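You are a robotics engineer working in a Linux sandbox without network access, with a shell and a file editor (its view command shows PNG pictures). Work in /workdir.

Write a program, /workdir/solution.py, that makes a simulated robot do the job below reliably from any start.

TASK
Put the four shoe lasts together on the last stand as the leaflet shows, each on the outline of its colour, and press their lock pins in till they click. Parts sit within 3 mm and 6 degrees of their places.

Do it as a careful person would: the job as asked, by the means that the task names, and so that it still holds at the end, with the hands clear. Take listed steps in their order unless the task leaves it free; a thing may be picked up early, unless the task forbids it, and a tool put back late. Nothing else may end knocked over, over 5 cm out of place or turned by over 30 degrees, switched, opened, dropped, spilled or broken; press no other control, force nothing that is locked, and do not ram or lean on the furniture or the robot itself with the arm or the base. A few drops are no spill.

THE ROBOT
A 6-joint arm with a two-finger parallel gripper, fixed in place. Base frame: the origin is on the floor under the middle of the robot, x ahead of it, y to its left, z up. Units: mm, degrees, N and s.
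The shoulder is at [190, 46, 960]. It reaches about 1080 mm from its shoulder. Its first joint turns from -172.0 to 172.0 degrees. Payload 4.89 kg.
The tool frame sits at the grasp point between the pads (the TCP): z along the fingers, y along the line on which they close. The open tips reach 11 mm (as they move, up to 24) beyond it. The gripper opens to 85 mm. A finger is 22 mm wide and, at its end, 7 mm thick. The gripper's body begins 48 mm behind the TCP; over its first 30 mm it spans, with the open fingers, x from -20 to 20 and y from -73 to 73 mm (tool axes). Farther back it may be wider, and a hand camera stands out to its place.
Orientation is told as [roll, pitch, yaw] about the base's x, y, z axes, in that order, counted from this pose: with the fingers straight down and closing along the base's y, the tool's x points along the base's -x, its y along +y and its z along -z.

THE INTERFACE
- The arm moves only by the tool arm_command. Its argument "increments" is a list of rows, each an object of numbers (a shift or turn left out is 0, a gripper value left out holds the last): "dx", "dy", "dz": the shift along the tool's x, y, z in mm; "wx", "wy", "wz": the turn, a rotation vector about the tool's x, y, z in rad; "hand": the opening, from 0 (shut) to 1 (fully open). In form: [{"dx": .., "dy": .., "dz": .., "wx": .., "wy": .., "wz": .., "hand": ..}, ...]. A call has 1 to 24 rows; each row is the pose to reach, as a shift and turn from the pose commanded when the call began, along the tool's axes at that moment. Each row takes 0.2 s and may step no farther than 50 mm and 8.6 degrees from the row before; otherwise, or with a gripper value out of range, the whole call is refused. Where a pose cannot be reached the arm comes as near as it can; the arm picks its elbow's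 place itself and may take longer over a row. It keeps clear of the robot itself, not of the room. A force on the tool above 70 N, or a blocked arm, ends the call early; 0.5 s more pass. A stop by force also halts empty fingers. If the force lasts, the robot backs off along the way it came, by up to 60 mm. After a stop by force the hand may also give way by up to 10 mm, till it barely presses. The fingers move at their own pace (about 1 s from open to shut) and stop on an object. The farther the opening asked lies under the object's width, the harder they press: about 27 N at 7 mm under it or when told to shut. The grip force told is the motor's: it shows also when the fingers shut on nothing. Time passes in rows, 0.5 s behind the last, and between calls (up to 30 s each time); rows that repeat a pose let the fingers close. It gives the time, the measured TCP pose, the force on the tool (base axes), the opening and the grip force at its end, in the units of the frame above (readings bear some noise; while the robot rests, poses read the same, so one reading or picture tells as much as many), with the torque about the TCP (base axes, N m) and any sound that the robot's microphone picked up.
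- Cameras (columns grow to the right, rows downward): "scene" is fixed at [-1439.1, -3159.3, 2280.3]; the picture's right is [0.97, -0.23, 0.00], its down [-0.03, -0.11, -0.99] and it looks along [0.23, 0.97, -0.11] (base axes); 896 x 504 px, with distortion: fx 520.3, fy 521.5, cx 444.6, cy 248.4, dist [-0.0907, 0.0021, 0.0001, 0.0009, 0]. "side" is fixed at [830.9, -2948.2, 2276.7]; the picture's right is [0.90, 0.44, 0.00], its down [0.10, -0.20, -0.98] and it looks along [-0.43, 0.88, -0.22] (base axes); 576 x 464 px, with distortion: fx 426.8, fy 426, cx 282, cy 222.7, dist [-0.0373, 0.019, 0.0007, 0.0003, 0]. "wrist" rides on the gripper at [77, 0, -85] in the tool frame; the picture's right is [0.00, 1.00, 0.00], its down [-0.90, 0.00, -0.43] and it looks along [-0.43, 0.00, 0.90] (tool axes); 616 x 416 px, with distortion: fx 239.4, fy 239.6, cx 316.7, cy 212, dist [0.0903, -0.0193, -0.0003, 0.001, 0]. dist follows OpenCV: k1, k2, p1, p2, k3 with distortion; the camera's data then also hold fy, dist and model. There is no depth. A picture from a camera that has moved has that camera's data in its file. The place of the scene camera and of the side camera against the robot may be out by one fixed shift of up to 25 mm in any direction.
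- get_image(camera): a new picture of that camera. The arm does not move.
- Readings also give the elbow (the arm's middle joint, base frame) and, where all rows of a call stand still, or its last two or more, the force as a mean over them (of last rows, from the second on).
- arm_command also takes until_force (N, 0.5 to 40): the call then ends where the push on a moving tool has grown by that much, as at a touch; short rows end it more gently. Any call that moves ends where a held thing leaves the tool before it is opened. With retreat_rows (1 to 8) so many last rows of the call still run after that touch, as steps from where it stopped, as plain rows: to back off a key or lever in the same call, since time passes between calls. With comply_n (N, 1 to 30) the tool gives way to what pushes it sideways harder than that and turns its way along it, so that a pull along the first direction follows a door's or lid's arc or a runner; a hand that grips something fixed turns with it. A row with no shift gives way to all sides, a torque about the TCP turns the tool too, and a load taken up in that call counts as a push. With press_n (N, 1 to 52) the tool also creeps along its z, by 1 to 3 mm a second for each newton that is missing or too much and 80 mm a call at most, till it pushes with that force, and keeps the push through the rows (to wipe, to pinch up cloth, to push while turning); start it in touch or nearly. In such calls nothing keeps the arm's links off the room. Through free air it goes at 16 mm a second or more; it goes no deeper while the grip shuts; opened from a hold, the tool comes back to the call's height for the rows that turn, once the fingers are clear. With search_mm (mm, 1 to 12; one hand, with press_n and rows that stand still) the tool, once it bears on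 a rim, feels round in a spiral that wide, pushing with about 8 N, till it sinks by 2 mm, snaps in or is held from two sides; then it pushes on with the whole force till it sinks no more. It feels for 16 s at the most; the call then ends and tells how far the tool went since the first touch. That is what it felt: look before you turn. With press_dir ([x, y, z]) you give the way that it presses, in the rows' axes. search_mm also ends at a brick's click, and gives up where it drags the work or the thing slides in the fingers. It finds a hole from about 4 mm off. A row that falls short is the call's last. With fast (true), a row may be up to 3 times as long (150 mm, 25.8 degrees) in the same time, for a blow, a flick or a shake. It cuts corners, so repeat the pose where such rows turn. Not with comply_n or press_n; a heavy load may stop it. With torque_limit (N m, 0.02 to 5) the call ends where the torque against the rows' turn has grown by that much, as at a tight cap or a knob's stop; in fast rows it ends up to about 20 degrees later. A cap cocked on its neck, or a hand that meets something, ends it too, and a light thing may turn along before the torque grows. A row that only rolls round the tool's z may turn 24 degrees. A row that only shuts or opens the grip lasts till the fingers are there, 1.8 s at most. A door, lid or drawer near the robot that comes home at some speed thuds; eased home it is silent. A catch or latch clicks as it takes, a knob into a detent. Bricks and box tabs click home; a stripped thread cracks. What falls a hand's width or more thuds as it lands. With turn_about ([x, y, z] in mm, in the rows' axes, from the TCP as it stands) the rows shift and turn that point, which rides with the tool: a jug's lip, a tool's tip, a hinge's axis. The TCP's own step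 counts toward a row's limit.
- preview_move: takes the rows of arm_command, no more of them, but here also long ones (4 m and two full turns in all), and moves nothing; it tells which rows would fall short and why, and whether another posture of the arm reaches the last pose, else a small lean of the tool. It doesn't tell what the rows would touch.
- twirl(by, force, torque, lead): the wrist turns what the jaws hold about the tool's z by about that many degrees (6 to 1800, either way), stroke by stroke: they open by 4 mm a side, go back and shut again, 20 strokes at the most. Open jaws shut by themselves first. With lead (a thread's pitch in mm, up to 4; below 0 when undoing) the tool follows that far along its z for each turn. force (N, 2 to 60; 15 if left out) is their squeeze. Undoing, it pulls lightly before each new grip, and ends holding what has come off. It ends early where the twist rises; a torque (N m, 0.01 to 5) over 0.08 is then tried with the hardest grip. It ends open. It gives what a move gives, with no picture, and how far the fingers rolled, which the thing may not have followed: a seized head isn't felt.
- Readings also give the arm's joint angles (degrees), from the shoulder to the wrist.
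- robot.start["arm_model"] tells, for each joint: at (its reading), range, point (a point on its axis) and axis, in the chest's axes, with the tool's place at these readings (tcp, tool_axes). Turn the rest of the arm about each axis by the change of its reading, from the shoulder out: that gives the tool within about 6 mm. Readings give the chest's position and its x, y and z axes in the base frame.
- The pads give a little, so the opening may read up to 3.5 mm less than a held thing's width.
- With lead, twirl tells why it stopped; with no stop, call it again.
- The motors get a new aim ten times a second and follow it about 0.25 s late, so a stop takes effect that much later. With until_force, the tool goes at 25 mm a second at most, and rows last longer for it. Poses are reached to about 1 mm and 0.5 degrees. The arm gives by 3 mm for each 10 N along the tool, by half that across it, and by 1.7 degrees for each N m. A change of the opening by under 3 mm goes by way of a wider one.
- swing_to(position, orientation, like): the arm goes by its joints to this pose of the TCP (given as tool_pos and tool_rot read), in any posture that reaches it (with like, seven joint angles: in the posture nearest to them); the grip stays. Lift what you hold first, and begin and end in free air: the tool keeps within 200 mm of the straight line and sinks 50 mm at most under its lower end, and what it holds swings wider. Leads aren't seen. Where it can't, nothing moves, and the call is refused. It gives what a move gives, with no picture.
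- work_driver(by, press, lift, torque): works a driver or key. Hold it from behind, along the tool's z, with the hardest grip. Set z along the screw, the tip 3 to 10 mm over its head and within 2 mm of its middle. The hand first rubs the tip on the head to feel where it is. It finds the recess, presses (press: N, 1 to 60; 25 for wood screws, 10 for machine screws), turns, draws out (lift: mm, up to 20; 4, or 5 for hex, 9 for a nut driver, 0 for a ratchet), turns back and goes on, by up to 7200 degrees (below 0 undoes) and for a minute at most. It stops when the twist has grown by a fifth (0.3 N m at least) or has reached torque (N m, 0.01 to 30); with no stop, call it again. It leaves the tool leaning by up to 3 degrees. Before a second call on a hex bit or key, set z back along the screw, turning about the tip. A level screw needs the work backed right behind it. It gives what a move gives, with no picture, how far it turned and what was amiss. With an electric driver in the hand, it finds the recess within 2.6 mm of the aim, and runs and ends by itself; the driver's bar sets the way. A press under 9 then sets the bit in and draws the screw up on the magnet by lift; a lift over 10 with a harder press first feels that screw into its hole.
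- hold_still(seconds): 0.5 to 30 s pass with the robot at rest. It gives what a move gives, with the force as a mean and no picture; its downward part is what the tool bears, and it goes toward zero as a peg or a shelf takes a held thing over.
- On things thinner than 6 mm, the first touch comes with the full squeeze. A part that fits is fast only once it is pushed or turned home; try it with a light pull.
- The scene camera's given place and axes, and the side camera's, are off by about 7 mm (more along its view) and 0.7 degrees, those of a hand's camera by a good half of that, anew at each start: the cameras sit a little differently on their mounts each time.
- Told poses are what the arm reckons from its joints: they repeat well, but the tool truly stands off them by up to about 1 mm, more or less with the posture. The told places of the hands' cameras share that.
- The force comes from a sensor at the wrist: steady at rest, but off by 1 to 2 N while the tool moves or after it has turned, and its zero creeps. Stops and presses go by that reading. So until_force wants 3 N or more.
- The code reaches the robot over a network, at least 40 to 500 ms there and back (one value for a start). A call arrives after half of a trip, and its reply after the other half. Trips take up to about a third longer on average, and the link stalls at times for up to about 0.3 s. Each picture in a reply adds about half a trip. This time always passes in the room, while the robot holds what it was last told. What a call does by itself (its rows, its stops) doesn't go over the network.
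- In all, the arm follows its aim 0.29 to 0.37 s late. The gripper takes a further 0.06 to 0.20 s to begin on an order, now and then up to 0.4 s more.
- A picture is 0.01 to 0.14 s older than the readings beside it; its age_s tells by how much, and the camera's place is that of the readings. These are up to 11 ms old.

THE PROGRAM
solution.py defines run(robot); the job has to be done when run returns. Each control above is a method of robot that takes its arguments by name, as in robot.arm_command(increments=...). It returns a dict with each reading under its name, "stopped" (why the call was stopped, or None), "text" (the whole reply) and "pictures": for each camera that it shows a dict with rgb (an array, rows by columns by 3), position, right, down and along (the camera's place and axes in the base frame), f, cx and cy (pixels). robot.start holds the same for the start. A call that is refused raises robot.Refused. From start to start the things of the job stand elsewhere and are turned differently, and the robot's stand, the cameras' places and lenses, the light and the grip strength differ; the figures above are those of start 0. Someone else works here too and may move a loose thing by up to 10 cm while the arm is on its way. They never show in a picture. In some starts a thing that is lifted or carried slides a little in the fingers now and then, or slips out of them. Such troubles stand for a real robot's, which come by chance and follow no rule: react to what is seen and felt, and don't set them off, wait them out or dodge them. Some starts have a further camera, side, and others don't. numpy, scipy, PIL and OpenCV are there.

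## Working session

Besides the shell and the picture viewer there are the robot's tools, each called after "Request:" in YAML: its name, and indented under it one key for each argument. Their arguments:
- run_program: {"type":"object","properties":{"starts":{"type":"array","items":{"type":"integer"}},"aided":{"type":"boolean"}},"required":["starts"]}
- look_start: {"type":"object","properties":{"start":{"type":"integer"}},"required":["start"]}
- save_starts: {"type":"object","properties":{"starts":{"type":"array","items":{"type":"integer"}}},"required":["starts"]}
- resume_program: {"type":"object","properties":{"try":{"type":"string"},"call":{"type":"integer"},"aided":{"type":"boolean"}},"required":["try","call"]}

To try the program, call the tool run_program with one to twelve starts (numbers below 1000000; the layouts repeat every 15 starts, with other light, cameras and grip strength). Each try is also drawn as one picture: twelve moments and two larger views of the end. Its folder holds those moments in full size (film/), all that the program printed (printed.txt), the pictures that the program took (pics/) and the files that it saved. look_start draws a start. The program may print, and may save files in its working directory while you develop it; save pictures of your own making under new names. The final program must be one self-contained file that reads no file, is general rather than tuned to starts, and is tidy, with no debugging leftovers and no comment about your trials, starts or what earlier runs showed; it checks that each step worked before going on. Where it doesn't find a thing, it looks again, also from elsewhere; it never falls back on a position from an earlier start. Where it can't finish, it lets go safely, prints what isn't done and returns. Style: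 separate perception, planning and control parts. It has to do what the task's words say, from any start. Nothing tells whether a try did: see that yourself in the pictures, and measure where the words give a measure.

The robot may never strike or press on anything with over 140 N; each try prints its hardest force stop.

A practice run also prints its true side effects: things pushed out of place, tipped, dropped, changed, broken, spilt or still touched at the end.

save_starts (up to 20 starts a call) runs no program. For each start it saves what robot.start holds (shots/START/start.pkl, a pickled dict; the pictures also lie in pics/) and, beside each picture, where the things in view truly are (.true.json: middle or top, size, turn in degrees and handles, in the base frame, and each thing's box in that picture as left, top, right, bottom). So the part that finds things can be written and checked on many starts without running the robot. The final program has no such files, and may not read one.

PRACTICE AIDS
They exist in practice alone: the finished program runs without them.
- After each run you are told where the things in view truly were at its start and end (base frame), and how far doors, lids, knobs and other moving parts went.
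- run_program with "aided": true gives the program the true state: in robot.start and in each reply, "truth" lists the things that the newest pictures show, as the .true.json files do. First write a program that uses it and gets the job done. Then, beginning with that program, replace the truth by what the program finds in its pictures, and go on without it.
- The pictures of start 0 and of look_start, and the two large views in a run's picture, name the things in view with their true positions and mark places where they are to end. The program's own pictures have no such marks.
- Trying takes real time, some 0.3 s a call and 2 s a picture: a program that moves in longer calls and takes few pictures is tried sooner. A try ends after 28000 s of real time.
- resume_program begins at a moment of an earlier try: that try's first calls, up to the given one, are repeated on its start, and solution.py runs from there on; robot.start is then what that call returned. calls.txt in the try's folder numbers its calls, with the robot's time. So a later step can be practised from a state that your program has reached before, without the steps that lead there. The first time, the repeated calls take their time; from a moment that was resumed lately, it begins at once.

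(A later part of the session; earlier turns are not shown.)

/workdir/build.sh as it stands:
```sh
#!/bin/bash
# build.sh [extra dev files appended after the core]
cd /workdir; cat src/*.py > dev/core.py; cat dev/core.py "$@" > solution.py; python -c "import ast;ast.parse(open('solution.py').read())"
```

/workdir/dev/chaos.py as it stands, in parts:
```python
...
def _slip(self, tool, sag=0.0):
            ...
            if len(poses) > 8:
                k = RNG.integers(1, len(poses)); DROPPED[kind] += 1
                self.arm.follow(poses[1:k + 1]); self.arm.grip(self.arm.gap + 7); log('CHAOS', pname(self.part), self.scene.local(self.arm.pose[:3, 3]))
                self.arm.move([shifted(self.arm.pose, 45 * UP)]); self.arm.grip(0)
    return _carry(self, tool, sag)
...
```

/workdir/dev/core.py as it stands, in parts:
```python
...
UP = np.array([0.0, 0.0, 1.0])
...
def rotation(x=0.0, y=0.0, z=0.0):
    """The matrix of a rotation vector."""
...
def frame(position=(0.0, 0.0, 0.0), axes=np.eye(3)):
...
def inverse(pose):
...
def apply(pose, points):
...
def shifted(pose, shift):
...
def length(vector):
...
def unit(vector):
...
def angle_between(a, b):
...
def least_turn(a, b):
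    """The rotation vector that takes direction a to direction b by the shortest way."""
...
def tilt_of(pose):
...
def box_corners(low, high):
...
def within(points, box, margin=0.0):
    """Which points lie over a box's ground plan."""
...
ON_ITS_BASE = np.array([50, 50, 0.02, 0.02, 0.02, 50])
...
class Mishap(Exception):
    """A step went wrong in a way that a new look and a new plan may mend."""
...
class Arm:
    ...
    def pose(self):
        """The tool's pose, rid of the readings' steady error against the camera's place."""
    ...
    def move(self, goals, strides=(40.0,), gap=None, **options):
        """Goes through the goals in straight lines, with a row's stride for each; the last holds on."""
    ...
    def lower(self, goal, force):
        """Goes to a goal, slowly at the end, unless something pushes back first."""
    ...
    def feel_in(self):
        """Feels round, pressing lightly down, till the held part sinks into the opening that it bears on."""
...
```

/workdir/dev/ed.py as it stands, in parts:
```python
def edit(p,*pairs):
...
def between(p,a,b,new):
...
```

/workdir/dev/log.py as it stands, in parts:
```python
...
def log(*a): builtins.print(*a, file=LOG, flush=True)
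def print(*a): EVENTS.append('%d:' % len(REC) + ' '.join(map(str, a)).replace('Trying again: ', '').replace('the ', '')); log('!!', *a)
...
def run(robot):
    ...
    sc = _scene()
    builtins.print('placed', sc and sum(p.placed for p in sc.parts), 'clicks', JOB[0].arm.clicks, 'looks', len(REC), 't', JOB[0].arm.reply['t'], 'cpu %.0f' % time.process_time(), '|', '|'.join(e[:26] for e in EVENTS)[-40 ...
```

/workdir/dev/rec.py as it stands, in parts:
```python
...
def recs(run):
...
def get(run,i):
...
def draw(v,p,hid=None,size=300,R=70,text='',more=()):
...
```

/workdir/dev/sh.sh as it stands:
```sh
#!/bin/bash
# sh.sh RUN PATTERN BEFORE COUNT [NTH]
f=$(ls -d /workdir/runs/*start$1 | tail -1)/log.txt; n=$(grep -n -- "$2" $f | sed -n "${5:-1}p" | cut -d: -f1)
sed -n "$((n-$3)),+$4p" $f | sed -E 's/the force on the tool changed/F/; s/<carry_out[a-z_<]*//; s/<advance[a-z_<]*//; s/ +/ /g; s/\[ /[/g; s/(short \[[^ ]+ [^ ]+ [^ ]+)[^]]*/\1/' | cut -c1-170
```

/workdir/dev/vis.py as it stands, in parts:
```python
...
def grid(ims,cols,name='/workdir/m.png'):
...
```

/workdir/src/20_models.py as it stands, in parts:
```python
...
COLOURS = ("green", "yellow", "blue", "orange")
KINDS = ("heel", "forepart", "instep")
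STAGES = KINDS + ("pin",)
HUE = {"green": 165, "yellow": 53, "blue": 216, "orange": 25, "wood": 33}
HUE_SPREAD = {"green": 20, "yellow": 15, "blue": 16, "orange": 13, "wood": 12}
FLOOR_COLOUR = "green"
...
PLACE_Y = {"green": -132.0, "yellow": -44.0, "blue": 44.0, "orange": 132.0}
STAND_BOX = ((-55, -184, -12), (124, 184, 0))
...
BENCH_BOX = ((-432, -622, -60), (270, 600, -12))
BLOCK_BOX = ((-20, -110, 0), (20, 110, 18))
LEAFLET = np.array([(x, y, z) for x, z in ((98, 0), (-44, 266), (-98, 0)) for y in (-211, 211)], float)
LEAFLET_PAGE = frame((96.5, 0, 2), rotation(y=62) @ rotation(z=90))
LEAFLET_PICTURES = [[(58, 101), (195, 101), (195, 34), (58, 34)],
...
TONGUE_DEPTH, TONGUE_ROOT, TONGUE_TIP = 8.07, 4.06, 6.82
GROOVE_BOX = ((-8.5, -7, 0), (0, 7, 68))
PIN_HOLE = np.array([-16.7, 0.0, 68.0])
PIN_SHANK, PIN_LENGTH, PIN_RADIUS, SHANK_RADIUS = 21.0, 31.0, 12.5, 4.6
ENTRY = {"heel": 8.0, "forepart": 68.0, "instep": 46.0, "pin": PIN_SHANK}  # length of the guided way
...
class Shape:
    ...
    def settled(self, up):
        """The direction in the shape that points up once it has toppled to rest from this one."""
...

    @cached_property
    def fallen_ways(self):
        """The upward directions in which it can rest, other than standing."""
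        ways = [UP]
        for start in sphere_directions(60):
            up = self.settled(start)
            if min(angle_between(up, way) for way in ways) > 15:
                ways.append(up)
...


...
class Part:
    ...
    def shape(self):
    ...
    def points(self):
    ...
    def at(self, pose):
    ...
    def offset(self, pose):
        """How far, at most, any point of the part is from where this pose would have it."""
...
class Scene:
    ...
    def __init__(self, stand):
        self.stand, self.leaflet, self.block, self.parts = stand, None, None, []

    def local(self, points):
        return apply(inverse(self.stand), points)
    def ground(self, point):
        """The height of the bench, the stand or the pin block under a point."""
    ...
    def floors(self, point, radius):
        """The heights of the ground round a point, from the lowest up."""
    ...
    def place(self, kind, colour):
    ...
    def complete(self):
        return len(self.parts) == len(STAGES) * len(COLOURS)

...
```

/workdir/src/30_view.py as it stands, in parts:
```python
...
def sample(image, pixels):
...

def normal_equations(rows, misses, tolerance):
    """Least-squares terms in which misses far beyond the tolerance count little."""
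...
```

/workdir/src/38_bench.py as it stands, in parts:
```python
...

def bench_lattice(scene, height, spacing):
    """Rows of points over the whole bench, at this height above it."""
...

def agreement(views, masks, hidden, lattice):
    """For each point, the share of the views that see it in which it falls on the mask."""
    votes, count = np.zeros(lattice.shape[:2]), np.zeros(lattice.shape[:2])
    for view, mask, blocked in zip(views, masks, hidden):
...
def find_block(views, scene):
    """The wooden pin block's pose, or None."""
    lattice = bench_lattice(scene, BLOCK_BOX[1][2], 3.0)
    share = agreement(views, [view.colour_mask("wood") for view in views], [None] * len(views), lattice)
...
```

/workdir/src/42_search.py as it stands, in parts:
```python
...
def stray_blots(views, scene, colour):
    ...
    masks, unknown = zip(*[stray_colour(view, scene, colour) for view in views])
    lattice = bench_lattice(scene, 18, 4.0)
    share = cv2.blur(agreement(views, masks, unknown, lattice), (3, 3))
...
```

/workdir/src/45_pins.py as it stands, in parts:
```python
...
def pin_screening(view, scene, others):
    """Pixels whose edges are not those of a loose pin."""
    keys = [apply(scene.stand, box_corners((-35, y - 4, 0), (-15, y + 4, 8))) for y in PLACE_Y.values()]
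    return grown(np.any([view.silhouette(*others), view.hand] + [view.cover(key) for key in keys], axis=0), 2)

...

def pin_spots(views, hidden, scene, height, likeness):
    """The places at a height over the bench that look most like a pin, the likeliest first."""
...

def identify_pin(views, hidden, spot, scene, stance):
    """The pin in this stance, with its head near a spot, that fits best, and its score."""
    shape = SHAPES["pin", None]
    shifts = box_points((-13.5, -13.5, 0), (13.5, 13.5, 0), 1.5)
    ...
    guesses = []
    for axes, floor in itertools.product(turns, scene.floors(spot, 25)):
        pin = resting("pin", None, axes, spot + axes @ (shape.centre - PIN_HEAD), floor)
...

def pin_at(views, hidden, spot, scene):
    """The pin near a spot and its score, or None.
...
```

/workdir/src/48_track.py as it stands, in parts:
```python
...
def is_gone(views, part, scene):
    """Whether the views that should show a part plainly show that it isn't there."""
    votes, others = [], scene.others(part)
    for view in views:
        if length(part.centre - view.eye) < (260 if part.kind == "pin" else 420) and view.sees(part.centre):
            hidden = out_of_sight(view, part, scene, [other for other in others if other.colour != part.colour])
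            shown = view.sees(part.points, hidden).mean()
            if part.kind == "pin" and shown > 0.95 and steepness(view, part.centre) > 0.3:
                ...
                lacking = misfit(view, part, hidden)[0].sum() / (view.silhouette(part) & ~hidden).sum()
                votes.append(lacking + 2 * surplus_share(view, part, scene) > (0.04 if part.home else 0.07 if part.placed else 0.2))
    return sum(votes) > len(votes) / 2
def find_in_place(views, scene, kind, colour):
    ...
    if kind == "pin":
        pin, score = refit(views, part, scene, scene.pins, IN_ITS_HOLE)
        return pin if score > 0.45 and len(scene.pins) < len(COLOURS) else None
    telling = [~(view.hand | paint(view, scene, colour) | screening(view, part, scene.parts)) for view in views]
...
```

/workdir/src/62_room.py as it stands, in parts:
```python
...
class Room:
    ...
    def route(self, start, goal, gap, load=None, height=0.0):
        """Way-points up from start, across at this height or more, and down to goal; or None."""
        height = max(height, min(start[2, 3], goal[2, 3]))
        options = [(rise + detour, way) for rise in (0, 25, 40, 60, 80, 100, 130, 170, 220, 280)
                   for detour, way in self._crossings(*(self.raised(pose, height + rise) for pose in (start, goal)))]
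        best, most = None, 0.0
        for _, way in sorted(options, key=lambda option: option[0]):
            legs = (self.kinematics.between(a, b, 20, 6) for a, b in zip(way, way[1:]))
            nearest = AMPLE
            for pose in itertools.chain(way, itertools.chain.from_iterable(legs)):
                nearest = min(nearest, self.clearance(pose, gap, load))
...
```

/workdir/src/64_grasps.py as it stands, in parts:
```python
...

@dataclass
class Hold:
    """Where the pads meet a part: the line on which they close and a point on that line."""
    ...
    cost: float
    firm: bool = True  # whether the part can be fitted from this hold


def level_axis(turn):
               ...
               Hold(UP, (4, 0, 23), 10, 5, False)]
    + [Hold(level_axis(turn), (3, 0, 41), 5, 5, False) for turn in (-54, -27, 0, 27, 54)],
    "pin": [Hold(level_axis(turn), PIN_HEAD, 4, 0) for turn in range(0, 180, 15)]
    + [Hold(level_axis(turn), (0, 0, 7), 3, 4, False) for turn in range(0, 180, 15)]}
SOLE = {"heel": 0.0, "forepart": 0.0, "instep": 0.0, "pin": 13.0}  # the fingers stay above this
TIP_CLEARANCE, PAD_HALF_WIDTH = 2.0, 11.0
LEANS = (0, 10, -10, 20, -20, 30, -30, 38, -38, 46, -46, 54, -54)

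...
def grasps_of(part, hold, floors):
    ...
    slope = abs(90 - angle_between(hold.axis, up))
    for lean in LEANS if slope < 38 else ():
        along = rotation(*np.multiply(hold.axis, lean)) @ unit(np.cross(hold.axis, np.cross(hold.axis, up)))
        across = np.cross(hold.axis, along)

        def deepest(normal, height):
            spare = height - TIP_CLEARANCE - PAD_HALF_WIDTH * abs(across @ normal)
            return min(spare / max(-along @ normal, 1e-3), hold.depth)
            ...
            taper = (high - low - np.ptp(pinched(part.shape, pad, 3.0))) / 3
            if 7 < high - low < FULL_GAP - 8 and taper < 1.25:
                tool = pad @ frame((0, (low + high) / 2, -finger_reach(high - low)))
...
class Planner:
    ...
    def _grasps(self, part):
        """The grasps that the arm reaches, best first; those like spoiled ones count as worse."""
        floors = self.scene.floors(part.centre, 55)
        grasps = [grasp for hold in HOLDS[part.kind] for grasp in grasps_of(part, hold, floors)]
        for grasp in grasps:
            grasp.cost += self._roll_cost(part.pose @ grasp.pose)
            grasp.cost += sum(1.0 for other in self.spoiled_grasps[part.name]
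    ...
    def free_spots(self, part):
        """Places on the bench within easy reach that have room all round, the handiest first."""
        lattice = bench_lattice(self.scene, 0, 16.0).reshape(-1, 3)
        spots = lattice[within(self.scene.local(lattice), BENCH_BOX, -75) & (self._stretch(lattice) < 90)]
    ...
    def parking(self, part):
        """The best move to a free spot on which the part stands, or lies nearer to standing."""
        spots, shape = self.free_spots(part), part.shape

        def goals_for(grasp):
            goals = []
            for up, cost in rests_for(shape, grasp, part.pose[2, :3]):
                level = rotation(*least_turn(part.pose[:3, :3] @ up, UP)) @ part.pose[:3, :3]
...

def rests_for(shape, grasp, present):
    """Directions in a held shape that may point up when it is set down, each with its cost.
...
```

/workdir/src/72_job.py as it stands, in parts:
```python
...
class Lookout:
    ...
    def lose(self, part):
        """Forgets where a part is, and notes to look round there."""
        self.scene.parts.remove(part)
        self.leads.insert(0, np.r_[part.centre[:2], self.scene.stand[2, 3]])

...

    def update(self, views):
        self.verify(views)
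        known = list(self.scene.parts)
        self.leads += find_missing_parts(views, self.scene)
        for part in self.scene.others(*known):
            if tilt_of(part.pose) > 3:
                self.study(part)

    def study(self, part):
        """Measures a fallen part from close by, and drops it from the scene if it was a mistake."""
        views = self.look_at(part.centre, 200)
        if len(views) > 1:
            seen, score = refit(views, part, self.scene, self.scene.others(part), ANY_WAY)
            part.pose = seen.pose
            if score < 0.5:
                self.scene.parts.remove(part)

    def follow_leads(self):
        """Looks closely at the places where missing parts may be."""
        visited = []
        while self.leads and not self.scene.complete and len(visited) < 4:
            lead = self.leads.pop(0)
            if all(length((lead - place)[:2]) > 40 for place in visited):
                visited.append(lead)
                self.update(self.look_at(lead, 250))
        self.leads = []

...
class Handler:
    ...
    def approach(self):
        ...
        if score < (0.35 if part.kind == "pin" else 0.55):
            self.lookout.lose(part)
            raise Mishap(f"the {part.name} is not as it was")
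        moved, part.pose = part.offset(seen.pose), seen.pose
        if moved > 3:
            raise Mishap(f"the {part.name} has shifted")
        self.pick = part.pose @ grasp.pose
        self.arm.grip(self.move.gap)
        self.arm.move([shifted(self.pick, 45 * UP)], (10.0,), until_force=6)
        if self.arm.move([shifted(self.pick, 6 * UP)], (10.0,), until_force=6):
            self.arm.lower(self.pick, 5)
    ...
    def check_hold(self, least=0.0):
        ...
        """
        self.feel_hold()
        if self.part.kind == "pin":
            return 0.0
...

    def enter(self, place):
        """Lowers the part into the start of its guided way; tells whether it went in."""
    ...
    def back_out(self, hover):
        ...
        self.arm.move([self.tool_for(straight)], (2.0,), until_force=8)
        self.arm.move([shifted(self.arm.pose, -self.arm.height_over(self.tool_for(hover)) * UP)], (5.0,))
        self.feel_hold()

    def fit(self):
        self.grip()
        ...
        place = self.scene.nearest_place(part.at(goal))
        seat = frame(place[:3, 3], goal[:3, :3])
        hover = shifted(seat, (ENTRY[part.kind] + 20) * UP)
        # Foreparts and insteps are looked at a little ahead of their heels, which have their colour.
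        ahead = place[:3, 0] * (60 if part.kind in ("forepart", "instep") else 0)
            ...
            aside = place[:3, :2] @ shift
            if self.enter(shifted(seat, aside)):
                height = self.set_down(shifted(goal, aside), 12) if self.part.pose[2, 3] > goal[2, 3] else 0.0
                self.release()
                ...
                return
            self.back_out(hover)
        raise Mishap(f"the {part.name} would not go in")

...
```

```bash
cd /workdir/dev && export OMP_NUM_THREADS=1 && python ev.py 900022 270 412 | sed -E 's/[0-9]+:U1[56]( _p\/[0-9]+)? //g' | tail -14; ./sh.sh 900022 "MOVE park gi" 0 14 | grep -E "MOVE|grip|carry"; python rec.py held 900022 154 155 162 163 170 171
```

```text
277:FIT _p(163,323,10 t0 l0) DROP@0,149,129 lose _p[50,-127,-100 t0/0] "of the fingers." 
284:FIT _p(131,-93,22 t0 l0) lose _p[-64,-92,-19 t0/0] "has been moved." _p/87 
318:FIT _p(-67,261,10 t0 l0) DROP@-67,261,74 lose _p[50,-126,-101 t0/0] "of the fingers." _p/87 322:FIT _p(-67,261,10 t0 l0) press _p -0.6 
327:FIT _p(62,267,0 t66 l20) lose _p[-2,-4,-129 t67/65] "of the fingers." _p/178 334:FIT _p(115,51,12 t88 l34) press _p -0.4 
336:PARK _p(80,360,-4 t178 l124) lose _p[40,-21,2 t180/90] 343:PARK _p(112,334,0 t89 l51) "pin has shifted." 
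344:PARK _p(112,337,0 t89 l51) "pin has shifted." 345:PARK _p(112,333,0 t89 l51) "pin has shifted." 346:PARK _p(112,337,0 t89 l51) "pin has shifted." 
347:PARK _p(112,333,0 t89 l51) "pin has shifted." 348:PARK _p(112,337,0 t89 l51) "pin has shifted." 349:PARK _p(111,333,0 t89 l51) "pin has shifted." 
350:PARK _p(112,330,0 t89 l51) 352:FIT _p(160,290,10 t0 l0) lose _p[-1,2,-58 t0/0] "not go in." lose gh[-175,-422,-12 t0/0] 
365:PARK gh(159,290,19 t0 l0) lose gh[1,2,0 t0/0] "has been moved." 369:PARK gh(159,290,19 t0 l0) lose gh[1,2,0 t0/0] "has been moved." lose _p[-13,115,-25 t0/0] 
373:PARK _p(122,186,22 t0 l0) lose _p[-36,-102,40 t0/0] "as it was." 
407:PARK gh(159,289,19 t0 l0) slid None lose gh[2,1,-26 t3/0] "in the fingers." 
MOVE park gi [97. -313.9 4.6] tilt 102 cost 16.5 lean 48 width 23.1 gap 55 axis [-1. -0. -0.] tip [3.5 -0.1 41.1]
 grip<approach t1195 [131.8 -281.7 99.3] short [0. 0.1 -0.] F [1.3 -1.9 -1. ] gap 55.2 0.2 
 grip<grip<park t1204 [131.5 -281.8 14.1] short [-0.2 -0.4 0.4] F [-0.4 -0.2 1.9] gap 18.0 20.1 
 LOOK 155 grip<park
 refit grip<park gi score 0.16 [2.6 -2.2 1.1 0.4 1.9 -4.5] TRUE-me [7.9 4.4 -4.9] yaw -10 tilt 108/100
 grip<grip<park t1206 [131.6 -281.7 13.7] short [-0.1 -0.1 -0.4] F [-0.1 -0.2 0.1] gap 54.8 0.0 
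 withdraw<abandon<grip t1208 [131.6 -281.7 94. ] short [0. 0. 0.3] F [0.3 0.2 -0.4] gap 54.8 0.1 
!! Trying again: the grip on the green instep is not as planned.
```

View /workdir/m.png

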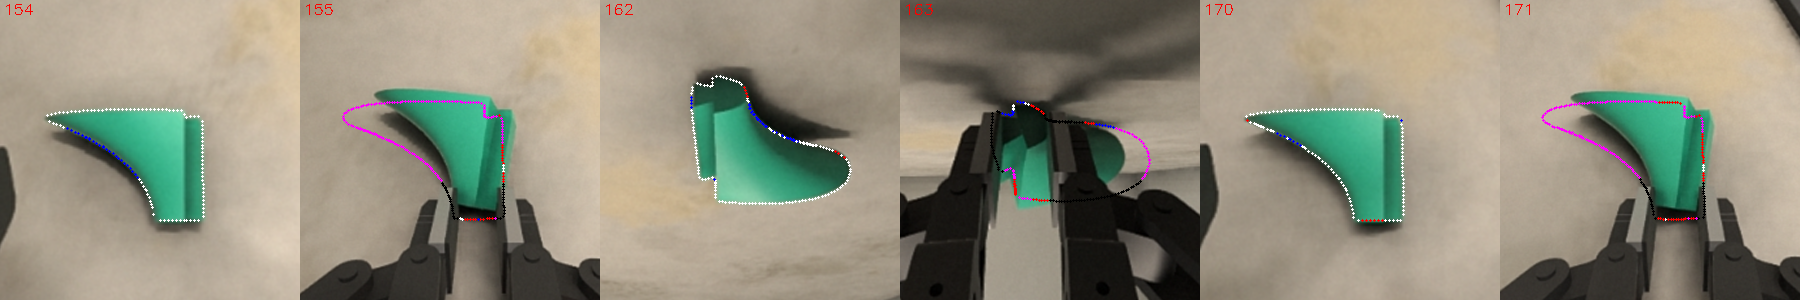

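```bash
cd /workdir/dev && export OMP_NUM_THREADS=1 && ./sh.sh 900022 "LOOK 351" 0 34 | grep -v travel | cut -c1-140;  python - <<'EOF'
from rec import *
ims=[]
for i in (343,344,345,351,352,353):
    v,sc=get('900022',i); p=min([q for q in sc.pins if not q.placed],key=lambda q:length(q.centre-v.tool[:3,3])); ims.append(draw(v,p,None,R=35,size=220))
grid(ims,6)
EOF
```

```text
 LOOK 351 approach
 refit approach _p score 1.20 [0.7 -2.8 0. -0. -0. 0.3] TRUE-me [-0.2 0.9 0.6] yaw -0 tilt 90/89
 grip<approach t2839 [99.4 328.4 101.2] short [0.1 0. 0.1] F [-1. 0.2 2.2] gap 40.0 0.1 
 approach t2842 [95.3 333.8 60.8] short [0.4 -0.2 -0.6] F [-0.1 0.1 0. ] gap 40.0 0.1 
 approach t2845 [95.8 333.3 23.1] short [-0.1 0.3 0.7] F [-0.1 0. 0. ] gap 40.0 0.1 
 lower<approach t2847 [95.7 333.5 15.9] short [-0. 0.1 -0.5] F [0. -0.3 -0.2] gap 40.0 0.1 
 grip<grip<park t2848 [95.7 333.5 16. ] short [0. 0. 0.1] F [-0.3 -0.5 -0.2] gap 24.8 20.3 
 carry<_slip<carry_over t2856 [145.2 289.5 49. ] short [-0.3 0.6 0.3] F [1.8 -0.1 -0.6] gap 24.8 20.1 
 lower<set_down<park t2859 [144.1 289.9 27.6] short [0.8 0.2 3.4] F [-0.4 -0.1 0.7] gap 24.8 20.1 row 9: F 
 grip<release<park t2861 [144.1 289.9 27.6] short [0. 0. -0.] F [-0.3 0. 0.7] gap 40.0 0.1 
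 withdraw<release<park t2862 [143.5 290.1 107.3] short [0.6 -0.2 -0.3] F [-0.1 -0.1 0. ] gap 40.0 0.0 
 LOOK 352 park
MOVE fit _p [160. 290. 10.5] tilt 0 cost 0.8 lean 0 width 24.9 gap 40 axis [-0.9 -0.5 -0. ] tip [-0. 0. 22.]
 LOOK 353 approach
 refit approach _p score 1.03 [1. 0.1 0. 0. -0. 0. ] TRUE-me [0.2 1.6 -0.6] yaw -0 tilt 0/0
 grip<approach t2872 [160.5 290.5 119.8] short [-0. 0.1 0.] F [0. -0.4 -0.9] gap 40.0 0.1 
 approach t2875 [159.1 289.4 78.9] short [-0.1 0.5 -0.2] F [-0.4 0.1 0.1] gap 39.6 0.1 
 approach t2878 [158.9 289.8 39.9] short [0.1 0.1 -0.2] F [-0.5 -0.1 0. ] gap 39.6 0.1 
 lower<approach t2880 [159.2 290.8 33.8] short [-0.2 -0.9 -0.3] F [0.4 0.7 -0.2] gap 39.6 0.1 
 grip<grip<fit t2881 [159.2 290.7 34. ] short [-0. 0.1 0.2] F [0.8 0.7 0. ] gap 24.4 19.9 
 carry<_slip<carry_over t2888 [-16.3 -132.9 134.4] short [-1. 1.1 0.4] F [0.7 0.9 -0.9] gap 24.4 20.0 
 enter<fit t2890 [-17. -131.8 130.1] short [-0.3 -0. 0.1] F [0.3 0.5 -0.7] gap 24.4 20.2 
 lower<enter<fit t2892 [-17.1 -131.6 118.2] short [-0.2 -0.2 0.2] F [0.5 -0.1 -0.2] gap 24.4 19.4 
 lower<enter<fit t2894 [-18.4 -131.6 108.8] short [1.1 -0.2 1.8] F [0.4 -0.2 3.8] gap 24.4 20.4 
 back_out<fit t2896 [-17.7 -131.7 107.3] short [-0.6 -0.1 -1.5] F [1. -0.4 1.7] gap 24.4 19.4 
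 back_out<fit t2898 [-17.4 -131.9 133.4] short [-0.3 0.2 -0.6] F [-0.1 -0.6 -1.8] gap 24.4 19.8 
 carry<_slip<put_aside t2904 [157.6 290.2 104.5] short [1.4 -0.3 0.4] F [0. -1. -1.5] gap 24.4 20.2 
 lower<put_aside t2906 [157.6 290.1 90.9] short [0. 0.1 56.8] F [0.1 0.8 -1.4] gap 24.4 19.9 row 5: F 
 grip<put_aside t2908 [157.5 290.2 91.3] short [0.1 -0.1 0.4] F [-0.2 0.4 0. ] gap 39.6 0.1 
 withdraw<put_aside t2909 [157.3 290.4 171.4] short [0.2 -0.2 0.1] F [0.1 0.1 -0.1] gap 39.6 0.1 
!! lose _p TRUE-me [-0.9 1.5 -57.9] yaw -0 tilt 0/0
!! Trying again: the lock pin would not go in.
```

View /workdir/m.png

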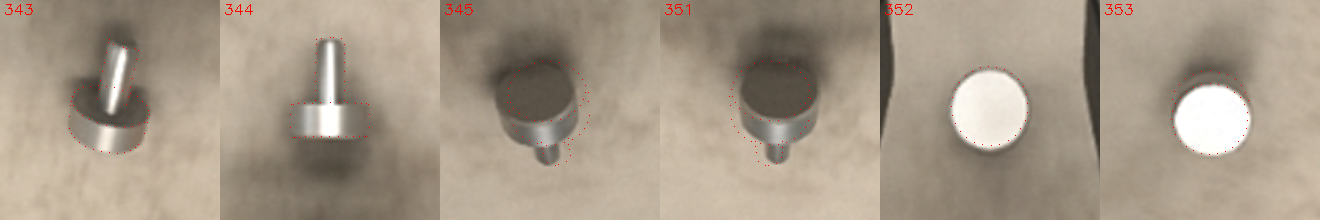

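```bash
cd /workdir/dev && export OMP_NUM_THREADS=1 && for n in 3 4 5; do ./sh.sh 900018 "MOVE park _p" 0 11 $n | grep -E "MOVE|grip<grip|lower<app|refit" | cut -c1-140; done; grep -h "refit study" ../runs/016*/log.txt | sed -E 's/.*(_p|[gybo][hfi]) score/\1/; s/ +/ /g; s/\[[^]]*\] TRUE-me//' | grep _p; echo; grep -h "refit approach.* _p" ../runs/01[456]*/log.txt | sed -E 's/.*score ([-0-9.]+).*/\1/' | sort -n | tr '\n' ' '
```

```text
MOVE park _p [-95.5 289.9 -3.2] tilt 179 cost 25.8 lean 141 width 24.8 gap 40 axis [0. 1. 0.] tip [2.8 -0. 22.5]
 refit approach _p score 1.09 [-0.7 -0.1 0. 0. 0. -0.8] TRUE-me [0.8 -0.6 -1.2] yaw -0 tilt 180/179
 lower<approach t2082 [-84.3 303.8 15.3] short [0.5 0. -0.5] F [0.5 0.6 -0.2] gap 39.6 0.1 
 grip<grip<park t2083 [-84.3 304.1 15.8] short [-0.2 -0.2 0.5] F [0. 0.4 0. ] gap 0.0 28.7 
 grip<grip<park t2085 [-84.3 304.1 15.8] short [0. 0. 0.] F [0.2 0.6 0. ] gap 40.0 0.1 
MOVE park _p [-101.5 282. -3.4] tilt 178 cost 25.9 lean 140 width 24.7 gap 40 axis [-0.5 0.9 0. ] tip [2.6 1.6 22.3]
 refit approach _p score 1.24 [-0.2 0.3 0. -0. 0. -0.3] TRUE-me [0.3 -0.2 -1. ] yaw -0 tilt 180/178
 lower<approach t2135 [-84. 287.5 15.7] short [-0.3 -0.1 -0.1] F [-0.1 0.1 -0.3] gap 40.0 0.0 
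 grip<grip<park t2136 [-83.8 287.5 15.8] short [-0.1 0.1 0.1] F [-0.3 0.1 -0.2] gap 0.0 29.4 
 grip<grip<park t2138 [-83.8 287.5 15.8] short [0. 0. -0.] F [0. 0. -0.5] gap 40.0 0.0 
MOVE park _p [-110.3 279.4 -3.8] tilt 178 cost 26.2 lean 125 width 9.2 gap 41 axis [-0.5 -0.9 -0. ] tip [-2.1 1.2 8.7]
 refit approach _p score 1.24 [0.3 0. -0. 0. -0. -2.2] TRUE-me [-0.3 -0.6 -0.5] yaw -0 tilt 180/178
 lower<approach t2201 [-107.3 295.6 24. ] short [0. 0.4 -0.2] F [-0.5 0.1 -0.1] gap 40.8 0.0 
 grip<grip<park t2202 [-107.4 295.5 24. ] short [0.1 -0. 0.] F [-0.1 -0.3 -0.4] gap 9.2 35.9 
_p 0.07  [209.5 -33.4 66.3] yaw -0 tilt 0/118
_p 0.05  [216.9 -71.4 60.9] yaw -0 tilt 0/124
_p -0.04  [196.7 49. 65.1] yaw 0 tilt 0/116
_p 0.69  [-0.6 0. -0.4] yaw -0 tilt 67/66
_p 1.02  [-0.1 -0.8 -0.6] yaw 0 tilt 180/178
_p 1.17  [ 0.1 -0.7 -1.2] yaw -0 tilt 180/179
_p 1.19  [ 0.1 0.2 -1. ] yaw -0 tilt 180/178
_p 1.20  [-0. -0.6 -0.6] yaw -0 tilt 180/178
_p 0.80  [ 0.3 -0.6 0.2] yaw 0 tilt 90/90
_p 0.94  [-0.5 -0.2 -0.1] yaw -0 tilt 68/67
_p 0.91  [1.1 2. 0.1] yaw 0 tilt 67/66
_p 0.83  [0.7 1.2 1. ] yaw 0 tilt 90/88
_p 1.11  [ 0.8 1. -0.2] yaw 0 tilt 180/178
_p 0.88  [0.8 1.3 0.7] yaw -0 tilt 90/89
_p 0.84  [-1. 0.3 -0.3] yaw 0 tilt 67/67
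_p 0.31  [ -2.2 -100.8 1.1] yaw -0 tilt 0/109

0.27 0.31 0.32 0.37 0.42 0.53 0.54 0.57 0.58 0.59 0.60 0.61 0.61 0.63 0.70 0.73 0.75 0.78 0.78 0.79 0.79 0.79 0.81 0.81 0.81 0.82 0.82 0.83 0.83 0.83 0.85 0.88 0.90 0.90 0.90 0.91 0.91 0.92 0.92 0.92 0.92 0.92 0.92 0.93 0.93 0.93 0.93 0.93 0.94 0.94 0.94 0.94 0.95 0.95 0.95 0.96 0.96 0.96 0.96 0.96 0.97 0.97 0.97 0.98 0.99 0.99 0.99 0.99 1.00 1.00 1.00 1.00 1.01 1.02 1.03 1.03 1.03 1.04 1.04 1.04 1.05 1.05 1.05 1.07 1.09 1.13 1.17 1.20 1.23 1.24 1.24 1.26 1.27 1.28 1.29 1.32 
```

```bash
cd /workdir && export OMP_NUM_THREADS=1 && python - <<'EOF'
exec(open('dev/ed.py').read())
edit('src/20_models.py',
('''BLOCK_BOX = ((-20, -110, 0), (20, 110, 18))
''','''BLOCK_BOX = ((-20, -110, 0), (20, 110, 18))
CONES_BOX = ((-40, -147, 0), (17, 147, 68))  # round the flat tops of the four lasts
'''),
('''        self.stand, self.leaflet, self.block, self.parts = stand, None, None, []
''','''        self.stand, self.leaflet, self.block, self.parts = stand, None, None, []
        self.mirages = []  # places at which something else was taken for a pin
'''))
between('src/38_bench.py','def bench_lattice','\n\ndef agreement','''def lattice_over(pose, box, height, spacing):
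    """Rows of points over a box and a little beyond, at this height above its top."""
    xs, ys = (np.arange(box[0][k] - 24, box[1][k] + 25, spacing) for k in (0, 1))
    return apply(pose, np.stack(np.broadcast_arrays(xs[:, None], ys, box[1][2] + height), -1))
''')
edit('src/38_bench.py',('bench_lattice(scene, BLOCK_BOX[1][2], 3.0)','lattice_over(scene.stand, BENCH_BOX, BLOCK_BOX[1][2], 3.0)'))
edit('src/42_search.py',('bench_lattice(scene, 18, 4.0)','lattice_over(scene.stand, BENCH_BOX, 18, 4.0)'),
('''@dataclass
class Stance:''','''def at_rest(part, scene):
    """The part lying freely on the ground, if it nearly does so as it is; else None."""
    up = part.pose[2, :3]
    way = UP if tilt_of(part.pose) < 10 else part.shape.settled(up)
    axes = rotation(*least_turn(part.pose[:3, :3] @ way, UP)) @ part.pose[:3, :3]
    rested = resting(part.kind, part.colour, axes, part.centre, scene.ground(part.centre))
    return rested if part.offset(rested.pose) < 2.5 else None


@dataclass
class Stance:'''))
edit('src/64_grasps.py',('bench_lattice(self.scene, 0, 16.0)','lattice_over(self.scene.stand, BENCH_BOX, 0, 16.0)'),
('''    firm: bool = True  # whether the part can be fitted from this hold
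''','''    firm: bool = True  # whether the part can be fitted from this hold
    most_lean: float = 180.0  # of the fingers against the part's own downward direction
'''),
('(3, 0, 41), 5, 5, False)','(3, 0, 41), 5, 5, False, 40)'),
('''SOLE = {"heel": 0.0, "forepart": 0.0, "instep": 0.0, "pin": 13.0}  # the fingers stay above this
''','''SOLE = {"heel": 0.0, "forepart": 0.0, "instep": 0.0, "pin": 13.0}  # the fingers stay above this
MOST_TAPER = {"heel": 1.25, "forepart": 1.25, "instep": 1.25, "pin": 0.4}  # or it is squeezed out
'''),
('''    for lean in LEANS if slope < 38 else ():
        along = rotation(*np.multiply(hold.axis, lean)) @ unit(np.cross(hold.axis, np.cross(hold.axis, up)))
        across = np.cross(hold.axis, along)
''','''    for lean in LEANS if slope < 38 else ():
        along = rotation(*np.multiply(hold.axis, lean)) @ unit(np.cross(hold.axis, np.cross(hold.axis, up)))
        across = np.cross(hold.axis, along)
        if angle_between(along, -UP) > hold.most_lean:
            continue
'''),
('taper < 1.25:','taper < MOST_TAPER[part.kind]:'),
('''        floors = self.scene.floors(part.centre, 55)
''','''        floors = self.scene.floors(part.centre, 55)
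        if part.points[:, 2].min() > floors[-1] + 3:
            floors.append(part.points[:, 2].min())
'''),
('rests_for(shape, grasp, part.pose[2, :3])','rests_for(part, grasp)'),
('spots, shape = self.free_spots(part), part.shape','spots = self.free_spots(part)'))
between('src/64_grasps.py','def rests_for',None,'''def rests_for(part, grasp):
    """Directions in a held part that may point up when it is set down, each with its cost.

    Best is upright; then a rest from which that is easier to reach; then a tilt from which
    it topples upright; last, the way in which it lies now.
    """
    def awkwardness(up):
        firm = any(hold.firm and abs(up @ hold.axis) < 0.35 for hold in HOLDS[part.kind])
        return angle_between(up, UP) + (0 if firm else 30)

    back, present = -grasp.pose[:3, 2], part.pose[2, :3]
    if grasp.lean <= max(LEANS):
        return [(UP, (grasp.lean / 22) ** 2)]
    rests = [(up, 8 + awkwardness(up) / 15 + (angle_between(up, back) / 22) ** 2)
             for up in part.shape.fallen_ways
             if angle_between(up, back) <= max(LEANS) and awkwardness(up) < awkwardness(present) - 20]
    nearest_upright = rotation(*(max(LEANS) * unit(np.cross(back, UP)))) @ back
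    if not rests and angle_between(part.shape.settled(nearest_upright), UP) < 10:
        return [(nearest_upright, 20 + angle_between(nearest_upright, UP) / 3)]
    return rests or [(present, 50)]


''')
between('src/45_pins.py','def pin_spots','\n\ndef identify_pin','''def pin_spots(views, hidden, scene, pose, box):
    """The places on top of a box that look like a pin, each with a score."""
    found = []
    for height, likeness in ((PIN_LENGTH - 1, rim_likeness), (PIN_RADIUS, knot_likeness)):
        lattice = lattice_over(pose, box, height, SPOT_SPACING)
        total, weights = 0.0, 0.15
        for view, mask in zip(views, hidden):
            pixels = view.project(lattice)
            shown = view.shows(pixels, mask) & (view.depth(lattice) > 30)
            gx, gy = np.gradient(np.log(sample(cv2.GaussianBlur(view.grey, (0, 0), 0.7), pixels) + 25))
            edges = np.dstack([gx * gx - gy * gy, 2 * gx * gy]) * (shown / (gx * gx + gy * gy + 0.03 ** 2))[..., None]
            weight = shown * steepness(view, lattice) * (300 / length(lattice - view.eye)) ** 2
            total, weights = total + weight * likeness(edges, shown), weights + weight
        score = total / weights
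        score[within(apply(inverse(scene.leaflet), lattice), ((-400, -211), (98, 211)))] = 0
        peaks = (score == ndimage.maximum_filter(score, 19)) & (score > 0.12)
        peaks &= within(apply(inverse(pose), lattice), box, 4)
        found += zip(lattice[peaks] - height * UP, score[peaks])
    return found


def likely_pin_spots(views, scene):
    """Where pins may be on the bench, the stand, the block or a last, the likeliest first."""
    hidden = [pin_screening(view, scene, scene.parts) for view in views]
    shelves = [(scene.stand, BENCH_BOX), (scene.stand, STAND_BOX), (scene.block, BLOCK_BOX)]
    found = [item for pose, box in shelves if pose is not None for item in pin_spots(views, hidden, scene, pose, box)]
    if all(scene.occupant("instep", colour) for colour in COLOURS):
        hidden = [pin_screening(view, scene, scene.pins) | view.coloured for view in views]
        found += pin_spots(views, hidden, scene, scene.stand, CONES_BOX)
    spots = []
    for spot, _ in sorted(found, key=lambda item: -item[1]):
        if all(length((spot - other) * [1, 1, 0.3]) > 14 for other in spots):
            spots.append(spot)
    return spots[:14 - 2 * len(scene.pins)]
''')
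edit('src/45_pins.py',
('''    for axes, floor in itertools.product(turns, scene.floors(spot, 25)):''','''    floors = [floor for floor in scene.floors(spot, 25) if floor > spot[2] - 20] or [spot[2]]
    for axes, floor in itertools.product(turns, floors):'''),
('''    keys = [apply(scene.stand, box_corners((-35, y - 4, 0), (-15, y + 4, 8))) for y in PLACE_Y.values()]
''','''    keys = [apply(scene.place("heel", colour), box_corners(*KEY_BOX))
            for colour in COLOURS if scene.occupant("heel", colour) is None]
'''))
edit('src/20_models.py',('GROOVE_BOX = (','KEY_BOX = ((-35, -4, 0), (-15, 4, 8))  # stands up from the stand into each heel\nGROOVE_BOX = ('))
edit('src/30_view.py',('''    @cached_property
    def edge_field(self):''','''    @cached_property
    def coloured(self):
        """The pixels well inside anything that has a last's colour."""
        return ~grown(~np.any([self.evidence(colour)[0] for colour in COLOURS], axis=0), 2)

    @cached_property
    def edge_field(self):'''))
between('src/45_pins.py','def pin_at',None,'''def pin_at(views, spot, scene):
    """The pin near a spot and its score, or None.

    A standing pin is known from afar; any other only from close by, seen from several sides.
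    """
    views, probe = best_views(views, spot + PIN_RADIUS * UP, 5), Part("pin", None, frame(spot))
    hidden = [pin_screening(view, scene, scene.pins) | screening(view, probe, scene.parts) for view in views]
    close = sum(length(view.eye - probe.centre) < 310 for view in views) > 1
    propped = len(scene.floors(spot, 25)) > 1 or any(length(part.points - spot).min() < 35 for part in scene.parts)
    best = None
    for stance, possible, enough in ((STANDING, views, 0.36), (FALLEN, close, 0.55),
                                     (LEANING, close and propped, 0.55)):
        if possible and (best is None or best[1] < 0.8):
            fit = identify_pin(views, hidden, spot, scene, stance)
            if fit[1] > max(enough, best[1] if best else 0):
                best = fit
    return best


def find_pins(views, scene):
    """Adds to the scene the pins that it lacks and that the views show; returns doubtful spots."""
    if len(scene.pins) == len(COLOURS):
        return []
    spots = likely_pin_spots(views, scene)
    for pin, _ in sorted(filter(None, (pin_at(views, spot, scene) for spot in spots)), key=lambda fit: -fit[1]):
        if (len(scene.pins) < len(COLOURS) and all(length(pin.centre - other.centre) > 22 for other in scene.pins)
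                and all(length(pin.centre - mirage) > 6 for mirage in scene.mirages)):
            scene.parts.append(pin)
    return [spot for spot in spots if all(length(spot - pin.centre) > 35 for pin in scene.pins)]


''')
edit('src/48_track.py',
('''        pin, score = refit(views, part, scene, scene.pins, IN_ITS_HOLE)
''','''        pin, score = max((refit(views, part.at(shifted(place, height * UP)), scene, scene.pins, IN_ITS_HOLE)
                          for height in (3, 10, 17)), key=lambda fit: fit[1])
'''),
('''    votes, others = [], scene.others(part)
''','''    votes, others = [], scene.others(part)
    tolerance = 0.04 if part.home else 0.07 if part.placed else 0.2
    if len(others) < PART_COUNT - 1:
        tolerance = 0.35
'''),
('(0.04 if part.home else 0.07 if part.placed else 0.2))','tolerance)'),
('''    """Whether the views that should show a part plainly show that it isn't there."""''','''    """Whether the views that should show a part plainly show that it isn't there.

    While another part is missing, that one may be what hides some of it.
    """'''))
edit('src/20_models.py',('''STAGES = KINDS + ("pin",)
''','''STAGES = KINDS + ("pin",)
PART_COUNT = len(STAGES) * len(COLOURS)
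'''),('== len(STAGES) * len(COLOURS)','== PART_COUNT'))
edit('src/62_room.py',
('''        """Way-points up from start, across at this height or more, and down to goal; or None."""
        height = max(height, min(start[2, 3], goal[2, 3]))
        options = [(rise + detour, way) for rise in (0, 25, 40, 60, 80, 100, 130, 170, 220, 280)
                   for detour, way in self._crossings(*(self.raised(pose, height + rise) for pose in (start, goal)))]
''','''        """Way-points up from start, across at this height or more, and down to goal; or None."""
        height = max(height, min(start[2, 3], goal[2, 3]))
        options = [(rise + detour, way) for rise in (0, 25, 40, 60, 80, 100, 130, 170, 220, 280)
                   for detour, way in self._crossings(*(self.raised(pose, height + rise) for pose in (start, goal)))]
        if load is not None:  # it stays low at first, so as not to fall far if it slips
            options += [(cost - 20 + lift / 10, [self.raised(start, start[2, 3] + lift), middle, way[-1]])
                        for cost, way in options if len(way) == 2 and way[0][2, 3] > start[2, 3] + 50
                        for middle in self.kinematics.between(*way, 40, 360)[2:-1][:1] for lift in (25, 42)]
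'''))
between('src/72_job.py','    def update(self, views):','    def follow_leads','''    def update(self, views):
        """Drops the parts that have gone and adds those that have turned up."""
        self.verify(views)
        for _ in range(3):
            known = list(self.scene.parts)
            doubtful = find_missing_parts(views, self.scene)
            unsure = [part for part in self.scene.others(*known) if not part.placed
                      and (tilt_of(part.pose) > 3 or known and part.kind == "pin")]
            if all([self.study(part) for part in unsure]):
                break
        self.leads += doubtful

    def study(self, part):
        """Measures a part from close by; tells whether it is there, and drops it if it isn't."""
        views, others = self.look_at(part.centre, 200), self.scene.others(part)
        if len(views) < 2:
            return True
        seen, score = refit(views, part, self.scene, others, ANY_WAY if tilt_of(part.pose) > 3 else ON_ITS_BASE)
        rested = at_rest(seen, self.scene)
        if score < 0.5:
            self.scene.parts.remove(part)
            self.scene.mirages.append(part.centre)
        part.pose = refit(views, rested, self.scene, others, ON_ITS_BASE)[0].pose if rested else seen.pose
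        return score >= 0.5

''')
edit('src/72_job.py',
('''        self.scene.parts.remove(part)
        self.leads.insert''','''        self.scene.parts.remove(part)
        self.leads.insert'''),
('''        if moved > 3:
            raise Mishap(f"the {part.name} has shifted")
        self.pick = part.pose @ grasp.pose
''','''        self.pick = part.pose @ grasp.pose
        if moved > 7 or moved > 2 and self.room.clearance(shifted(self.pick, 4 * UP), self.move.gap) < 1:
            raise Mishap(f"the {part.name} has shifted")
'''),
('''            self.lookout.lose(part)
        self.lookout.survey()''','''            self.lookout.lose(part)
        self.scene.mirages = []
        self.lookout.survey()'''),
('''            self.back_out(hover)
''','''            self.arm.move([shifted(self.arm.pose, -self.arm.height_over(self.tool_for(hover)) * UP)], (5.0,))
            self.feel_hold()
'''))
between('src/72_job.py','    def enter(self, place):','    def fit(self):','''    def enter(self, mouth):
        """Lowers the part into the mouth of its guided way; tells whether it went in.

        A part that catches on the rim tilts in the fingers. It is set straight at once: lifted
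        as it is, it could be wedged in the heel and take that along.
        """
        if not self.arm.move([self.tool_for(shifted(mouth, 16 * UP))], (20.0,)):
            return False
        free = self.arm.lower(self.tool_for(shifted(mouth, 4 * UP)), 5)
        for _ in range(2):
            self.feel_hold()
            deeper = self.tool_for(shifted(mouth, (min(self.height_over(mouth), 0) - 7) * UP))
            if not (free and self.arm.lower(deeper, 6)) or self.arm.height_over(deeper) > 2.5:
                self.feel_hold()
                self.arm.feel_in()
            if not self.check_hold(least=4.5):
                return self.height_over(mouth) < -3
            self.arm.move([self.tool_for(frame(self.part.pose[:3, 3], mouth[:3, :3]))], (2.0,), until_force=8)
            self.feel_hold()
            if self.height_over(mouth) > -1.5 or length((self.part.pose - mouth)[:2, 3]) > 4:
                break
        return False

    def height_over(self, pose):
        return self.part.pose[2, 3] - pose[2, 3]

''')
edit('src/72_job.py',('''        seat = frame(place[:3, 3], goal[:3, :3])
        hover = shifted(seat, (ENTRY[part.kind] + 20) * UP)
''','''        mouth = frame(place[:3, 3] + ENTRY[part.kind] * UP, goal[:3, :3])
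        hover = shifted(mouth, 20 * UP)
'''),('self.enter(shifted(seat, aside))','self.enter(shifted(mouth, aside))'),
('if self.part.pose[2, 3] > goal[2, 3] else 0.0','if self.height_over(goal) > 0 else 0.0'),
('''        self.feel_hold()
        return self.arm.height_over(self.tool_for(goal))''','''        self.feel_hold()
        return self.height_over(goal)'''))
edit('dev/chaos.py',("self.arm.move([shifted(self.arm.pose, 45 * UP)]); self.arm.grip(0)","self.arm.grip(0); return False"),("RNG.integers(1, len(poses))","RNG.integers(2, len(poses))"))
EOF
./build.sh dev/log.py dev/chaos.py; cd dev; cat pins.py | head -30; cat > t31.py <<'EOF'
from rec import *
from multiprocessing import Pool
def one(a):
    run,idx=a; vs=[get(run,i)[0] for i in idx]; sc=get(run,idx[-1]+(1 if idx[0]==0 else 0))[1]
    T=[]
    for v in vs:
        for t in v.truth:
            if 'lock pin' in t['name'] and all(length(np.array(t['centre'])-u[0])>3 for u in T): T.append((np.array(t['centre']),t['tilt']))
    mid=lambda p: apply(p.pose,UP*15.5)
    sc.parts=[p for p in sc.parts if p.kind!='pin' or (idx[0]>0 and any(length(mid(p)-c)<8 for c,_ in T+[(np.array(t['centre']),0) for r in recs(run)[:15] for t in r['truth'] if 'lock' in t['name']]))]
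    miss=[(c,t) for c,t in T if all(length(mid(p)-c)>8 for p in sc.pins)]
    t0=time.time(); spots=likely_pin_spots(vs,sc); t1=time.time(); s='%s %d miss %s: '%(run[-3:],idx[0],[('%d,%d,%d t%d'%(*sc.local(c),t)) for c,t in miss] if idx[0] else len(miss))
    for sp in spots:
        f=pin_at(vs,sp,sc)
        s+='- ' if f is None else '%s%.2f '%('OK' if any(length(mid(f[0])-c)<6 and abs(tilt_of(f[0].pose)-t)<15 for c,t in miss) else 'x',f[1])
    return s+'%.1f+%.1fs'%(t1-t0,time.time()-t1)
if __name__=='__main__':
    G=[('016_start900018',range(a,a+3)) for a in (114,118,124,130,143,184,187,246)]+[('016_start900026',range(a,a+3)) for a in (101,104,114,168)]+[('016_start900022',range(a,a+3)) for a in (279,282,286,329,338)]+[('016_start900017',range(a,a+3)) for a in (174,177,180)]+[('014_start105',range(a,a+3)) for a in (15,33,130)]
    G+=[(r,range(15)) for r in ('014_start105','015_start120','015_start121','015_start123','015_start124','015_start125','015_start126','016_start900022','016_start900026')]
    print('\n'.join(Pool(2).map(one,G)))
EOF
python t31.py
```

```text
from rec import *
CASES=[(900001,18),(900001,27),(900001,36),(900007,18),(900007,28),(900007,37),(900014,18),(900014,27),(900014,36),(900014,45)]
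def case(run,i):
    run='012_start%d'%run; vs=[get(run,k)[0] for k in range(i,i+6)]; sc=get(run,i)[1]
    aim=vs[3].eye+185*(vs[3].tool[:3,:3]@rotation(y=-12)@UP)
    t=min((t for v in vs for t in v.truth if t['name']=='lock pin'),key=lambda t:length(t['centre']-aim))
    return vs,sc,t
def crop(v,c,R=30,size=130):
    px=v.project(np.array(c)); r=R*240/v.depth(np.array(c)); g=np.linspace(-r,r,size)
    return cv2.remap(v.rgb,(px[0]+g[None]+0*g[:,None]).astype('f4'),(px[1]+g[:,None]+0*g[None]).astype('f4'),cv2.INTER_CUBIC)
if __name__=='__main__':
    ims=[]
    for c in CASES:
        vs,sc,t=case(*c); print(c,t['centre'],t['tilt'],t['size'],sc.local(t['centre'])); ims+=[crop(v,t['centre']) for v in vs]
    grid(ims,12); print([angle_between(u,UP).round() for u in SHAPES['pin',None].fallen_ways])
018 114 miss ['177,34,20 t0']: - - - - - - - - 0.7+7.7s
018 118 miss ['5,137,82 t0']: OK1.01 - - - - - - - 0.7+16.8s
018 124 miss ['5,137,82 t0']: OK0.91 - - - x0.46 - - - 0.6+11.6s
018 130 miss ['5,137,82 t0']: OK0.97 - - x0.48 x0.47 - - - 0.6+11.1s
018 143 miss ['5,137,82 t0']: - - x0.47 - - - - - 0.7+9.8s
018 184 miss ['5,137,82 t0', '164,-78,-3 t67']: OK0.99 - - - - - - - - - 0.6+8.6s
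018 187 miss ['5,137,82 t0', '164,-78,-3 t67']: OK0.87 - - - - - - - - - 0.6+10.6s
018 246 miss ['-70,14,2 t180']: - - - - - - x0.52 - - - 0.6+0.1s
026 101 miss ['-16,44,76 t1']: - - - - - - - - 0.6+16.3s
026 104 miss ['-16,44,76 t1']: - - - - - - - - 0.6+7.1s
026 114 miss ['102,227,-3 t67', '-16,44,76 t1']: - - - - - - - - - - 0.6+11.5s
026 168 miss ['128,-230,2 t0', '-16,44,76 t1']: OK0.71 - - - - OK0.71 - - - - 0.6+13.2s
022 279 miss ['110,44,12 t90', '58,259,-3 t67']: - OK0.73 - - - - - - - - 0.6+13.7s
022 282 miss ['110,44,12 t90']: - - - - - - - - - - 0.6+20.1s
022 286 miss ['110,44,12 t90']: - - - - - - - - 0.6+13.7s
022 329 miss ['78,359,2 t180']: OK1.25 - - - - - x0.38 - 0.6+2.6s
022 338 miss ['118,332,0 t90']: OK0.73 - - - - - - - 0.7+0.5s
017 174 miss ['627,418,-737 t180']: - - - - - - - - 0.7+15.1s
017 177 miss ['627,418,-737 t180']: - - - - - - - - 0.6+13.4s
017 180 miss ['627,418,-737 t180']: - - - - - - - - 0.6+13.1s
105 15 miss ['21,189,2 t35']: - - - - - - - - 0.6+6.3s
105 33 miss ['21,189,2 t35']: OK0.72 - - - - - - OK0.74 0.5+13.3s
105 130 miss ['21,189,2 t35']: OK0.74 OK0.73 - - - - - - 0.6+18.3s
105 0 miss 4: OK0.73 OK0.85 OK0.74 - - x0.42 - - - - - - - - 2.6+2.4s
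120 0 miss 4: OK0.86 OK0.61 OK0.77 - - - x0.38 - - - - - OK0.81 - 2.5+2.1s
121 0 miss 4: OK0.84 OK1.12 OK0.91 OK0.96 - - - - - - - - - - 2.5+2.1s
123 0 miss 4: OK0.96 OK1.06 OK1.01 OK1.01 - - - - - - - - - - 2.6+2.0s
124 0 miss 4: OK0.96 OK0.56 OK0.70 - - OK0.70 - OK0.70 - - - - - - 2.5+2.1s
125 0 miss 4: OK0.93 OK0.70 - OK0.71 - OK0.53 - - - - - - - - 2.6+2.1s
126 0 miss 4: OK0.97 OK0.79 OK0.67 OK0.53 - - - - - - - - - - 2.5+6.7s
022 0 miss 4: OK0.91 OK0.84 OK0.78 OK0.75 - OK0.91 - - - - - - - - 2.6+2.3s
026 0 miss 4: OK0.93 OK0.84 OK0.74 - OK0.59 - - - - - OK0.93 - - - 2.5+2.2s
```

```bash
cd /workdir && sed -i 's/spots\[:14 - 2 \* len(scene.pins)\]/spots[:20 - 4 * len(scene.pins)]/' src/45_pins.py && ./build.sh dev/log.py dev/chaos.py && sed -i "s/for e in EVENTS)\[-400:\]/for e in EVENTS if 'slid' not in e and 'lose' not in e)[-200:]/" dev/log.py && ./build.sh dev/log.py dev/chaos.py
```

```text
(no output)
```

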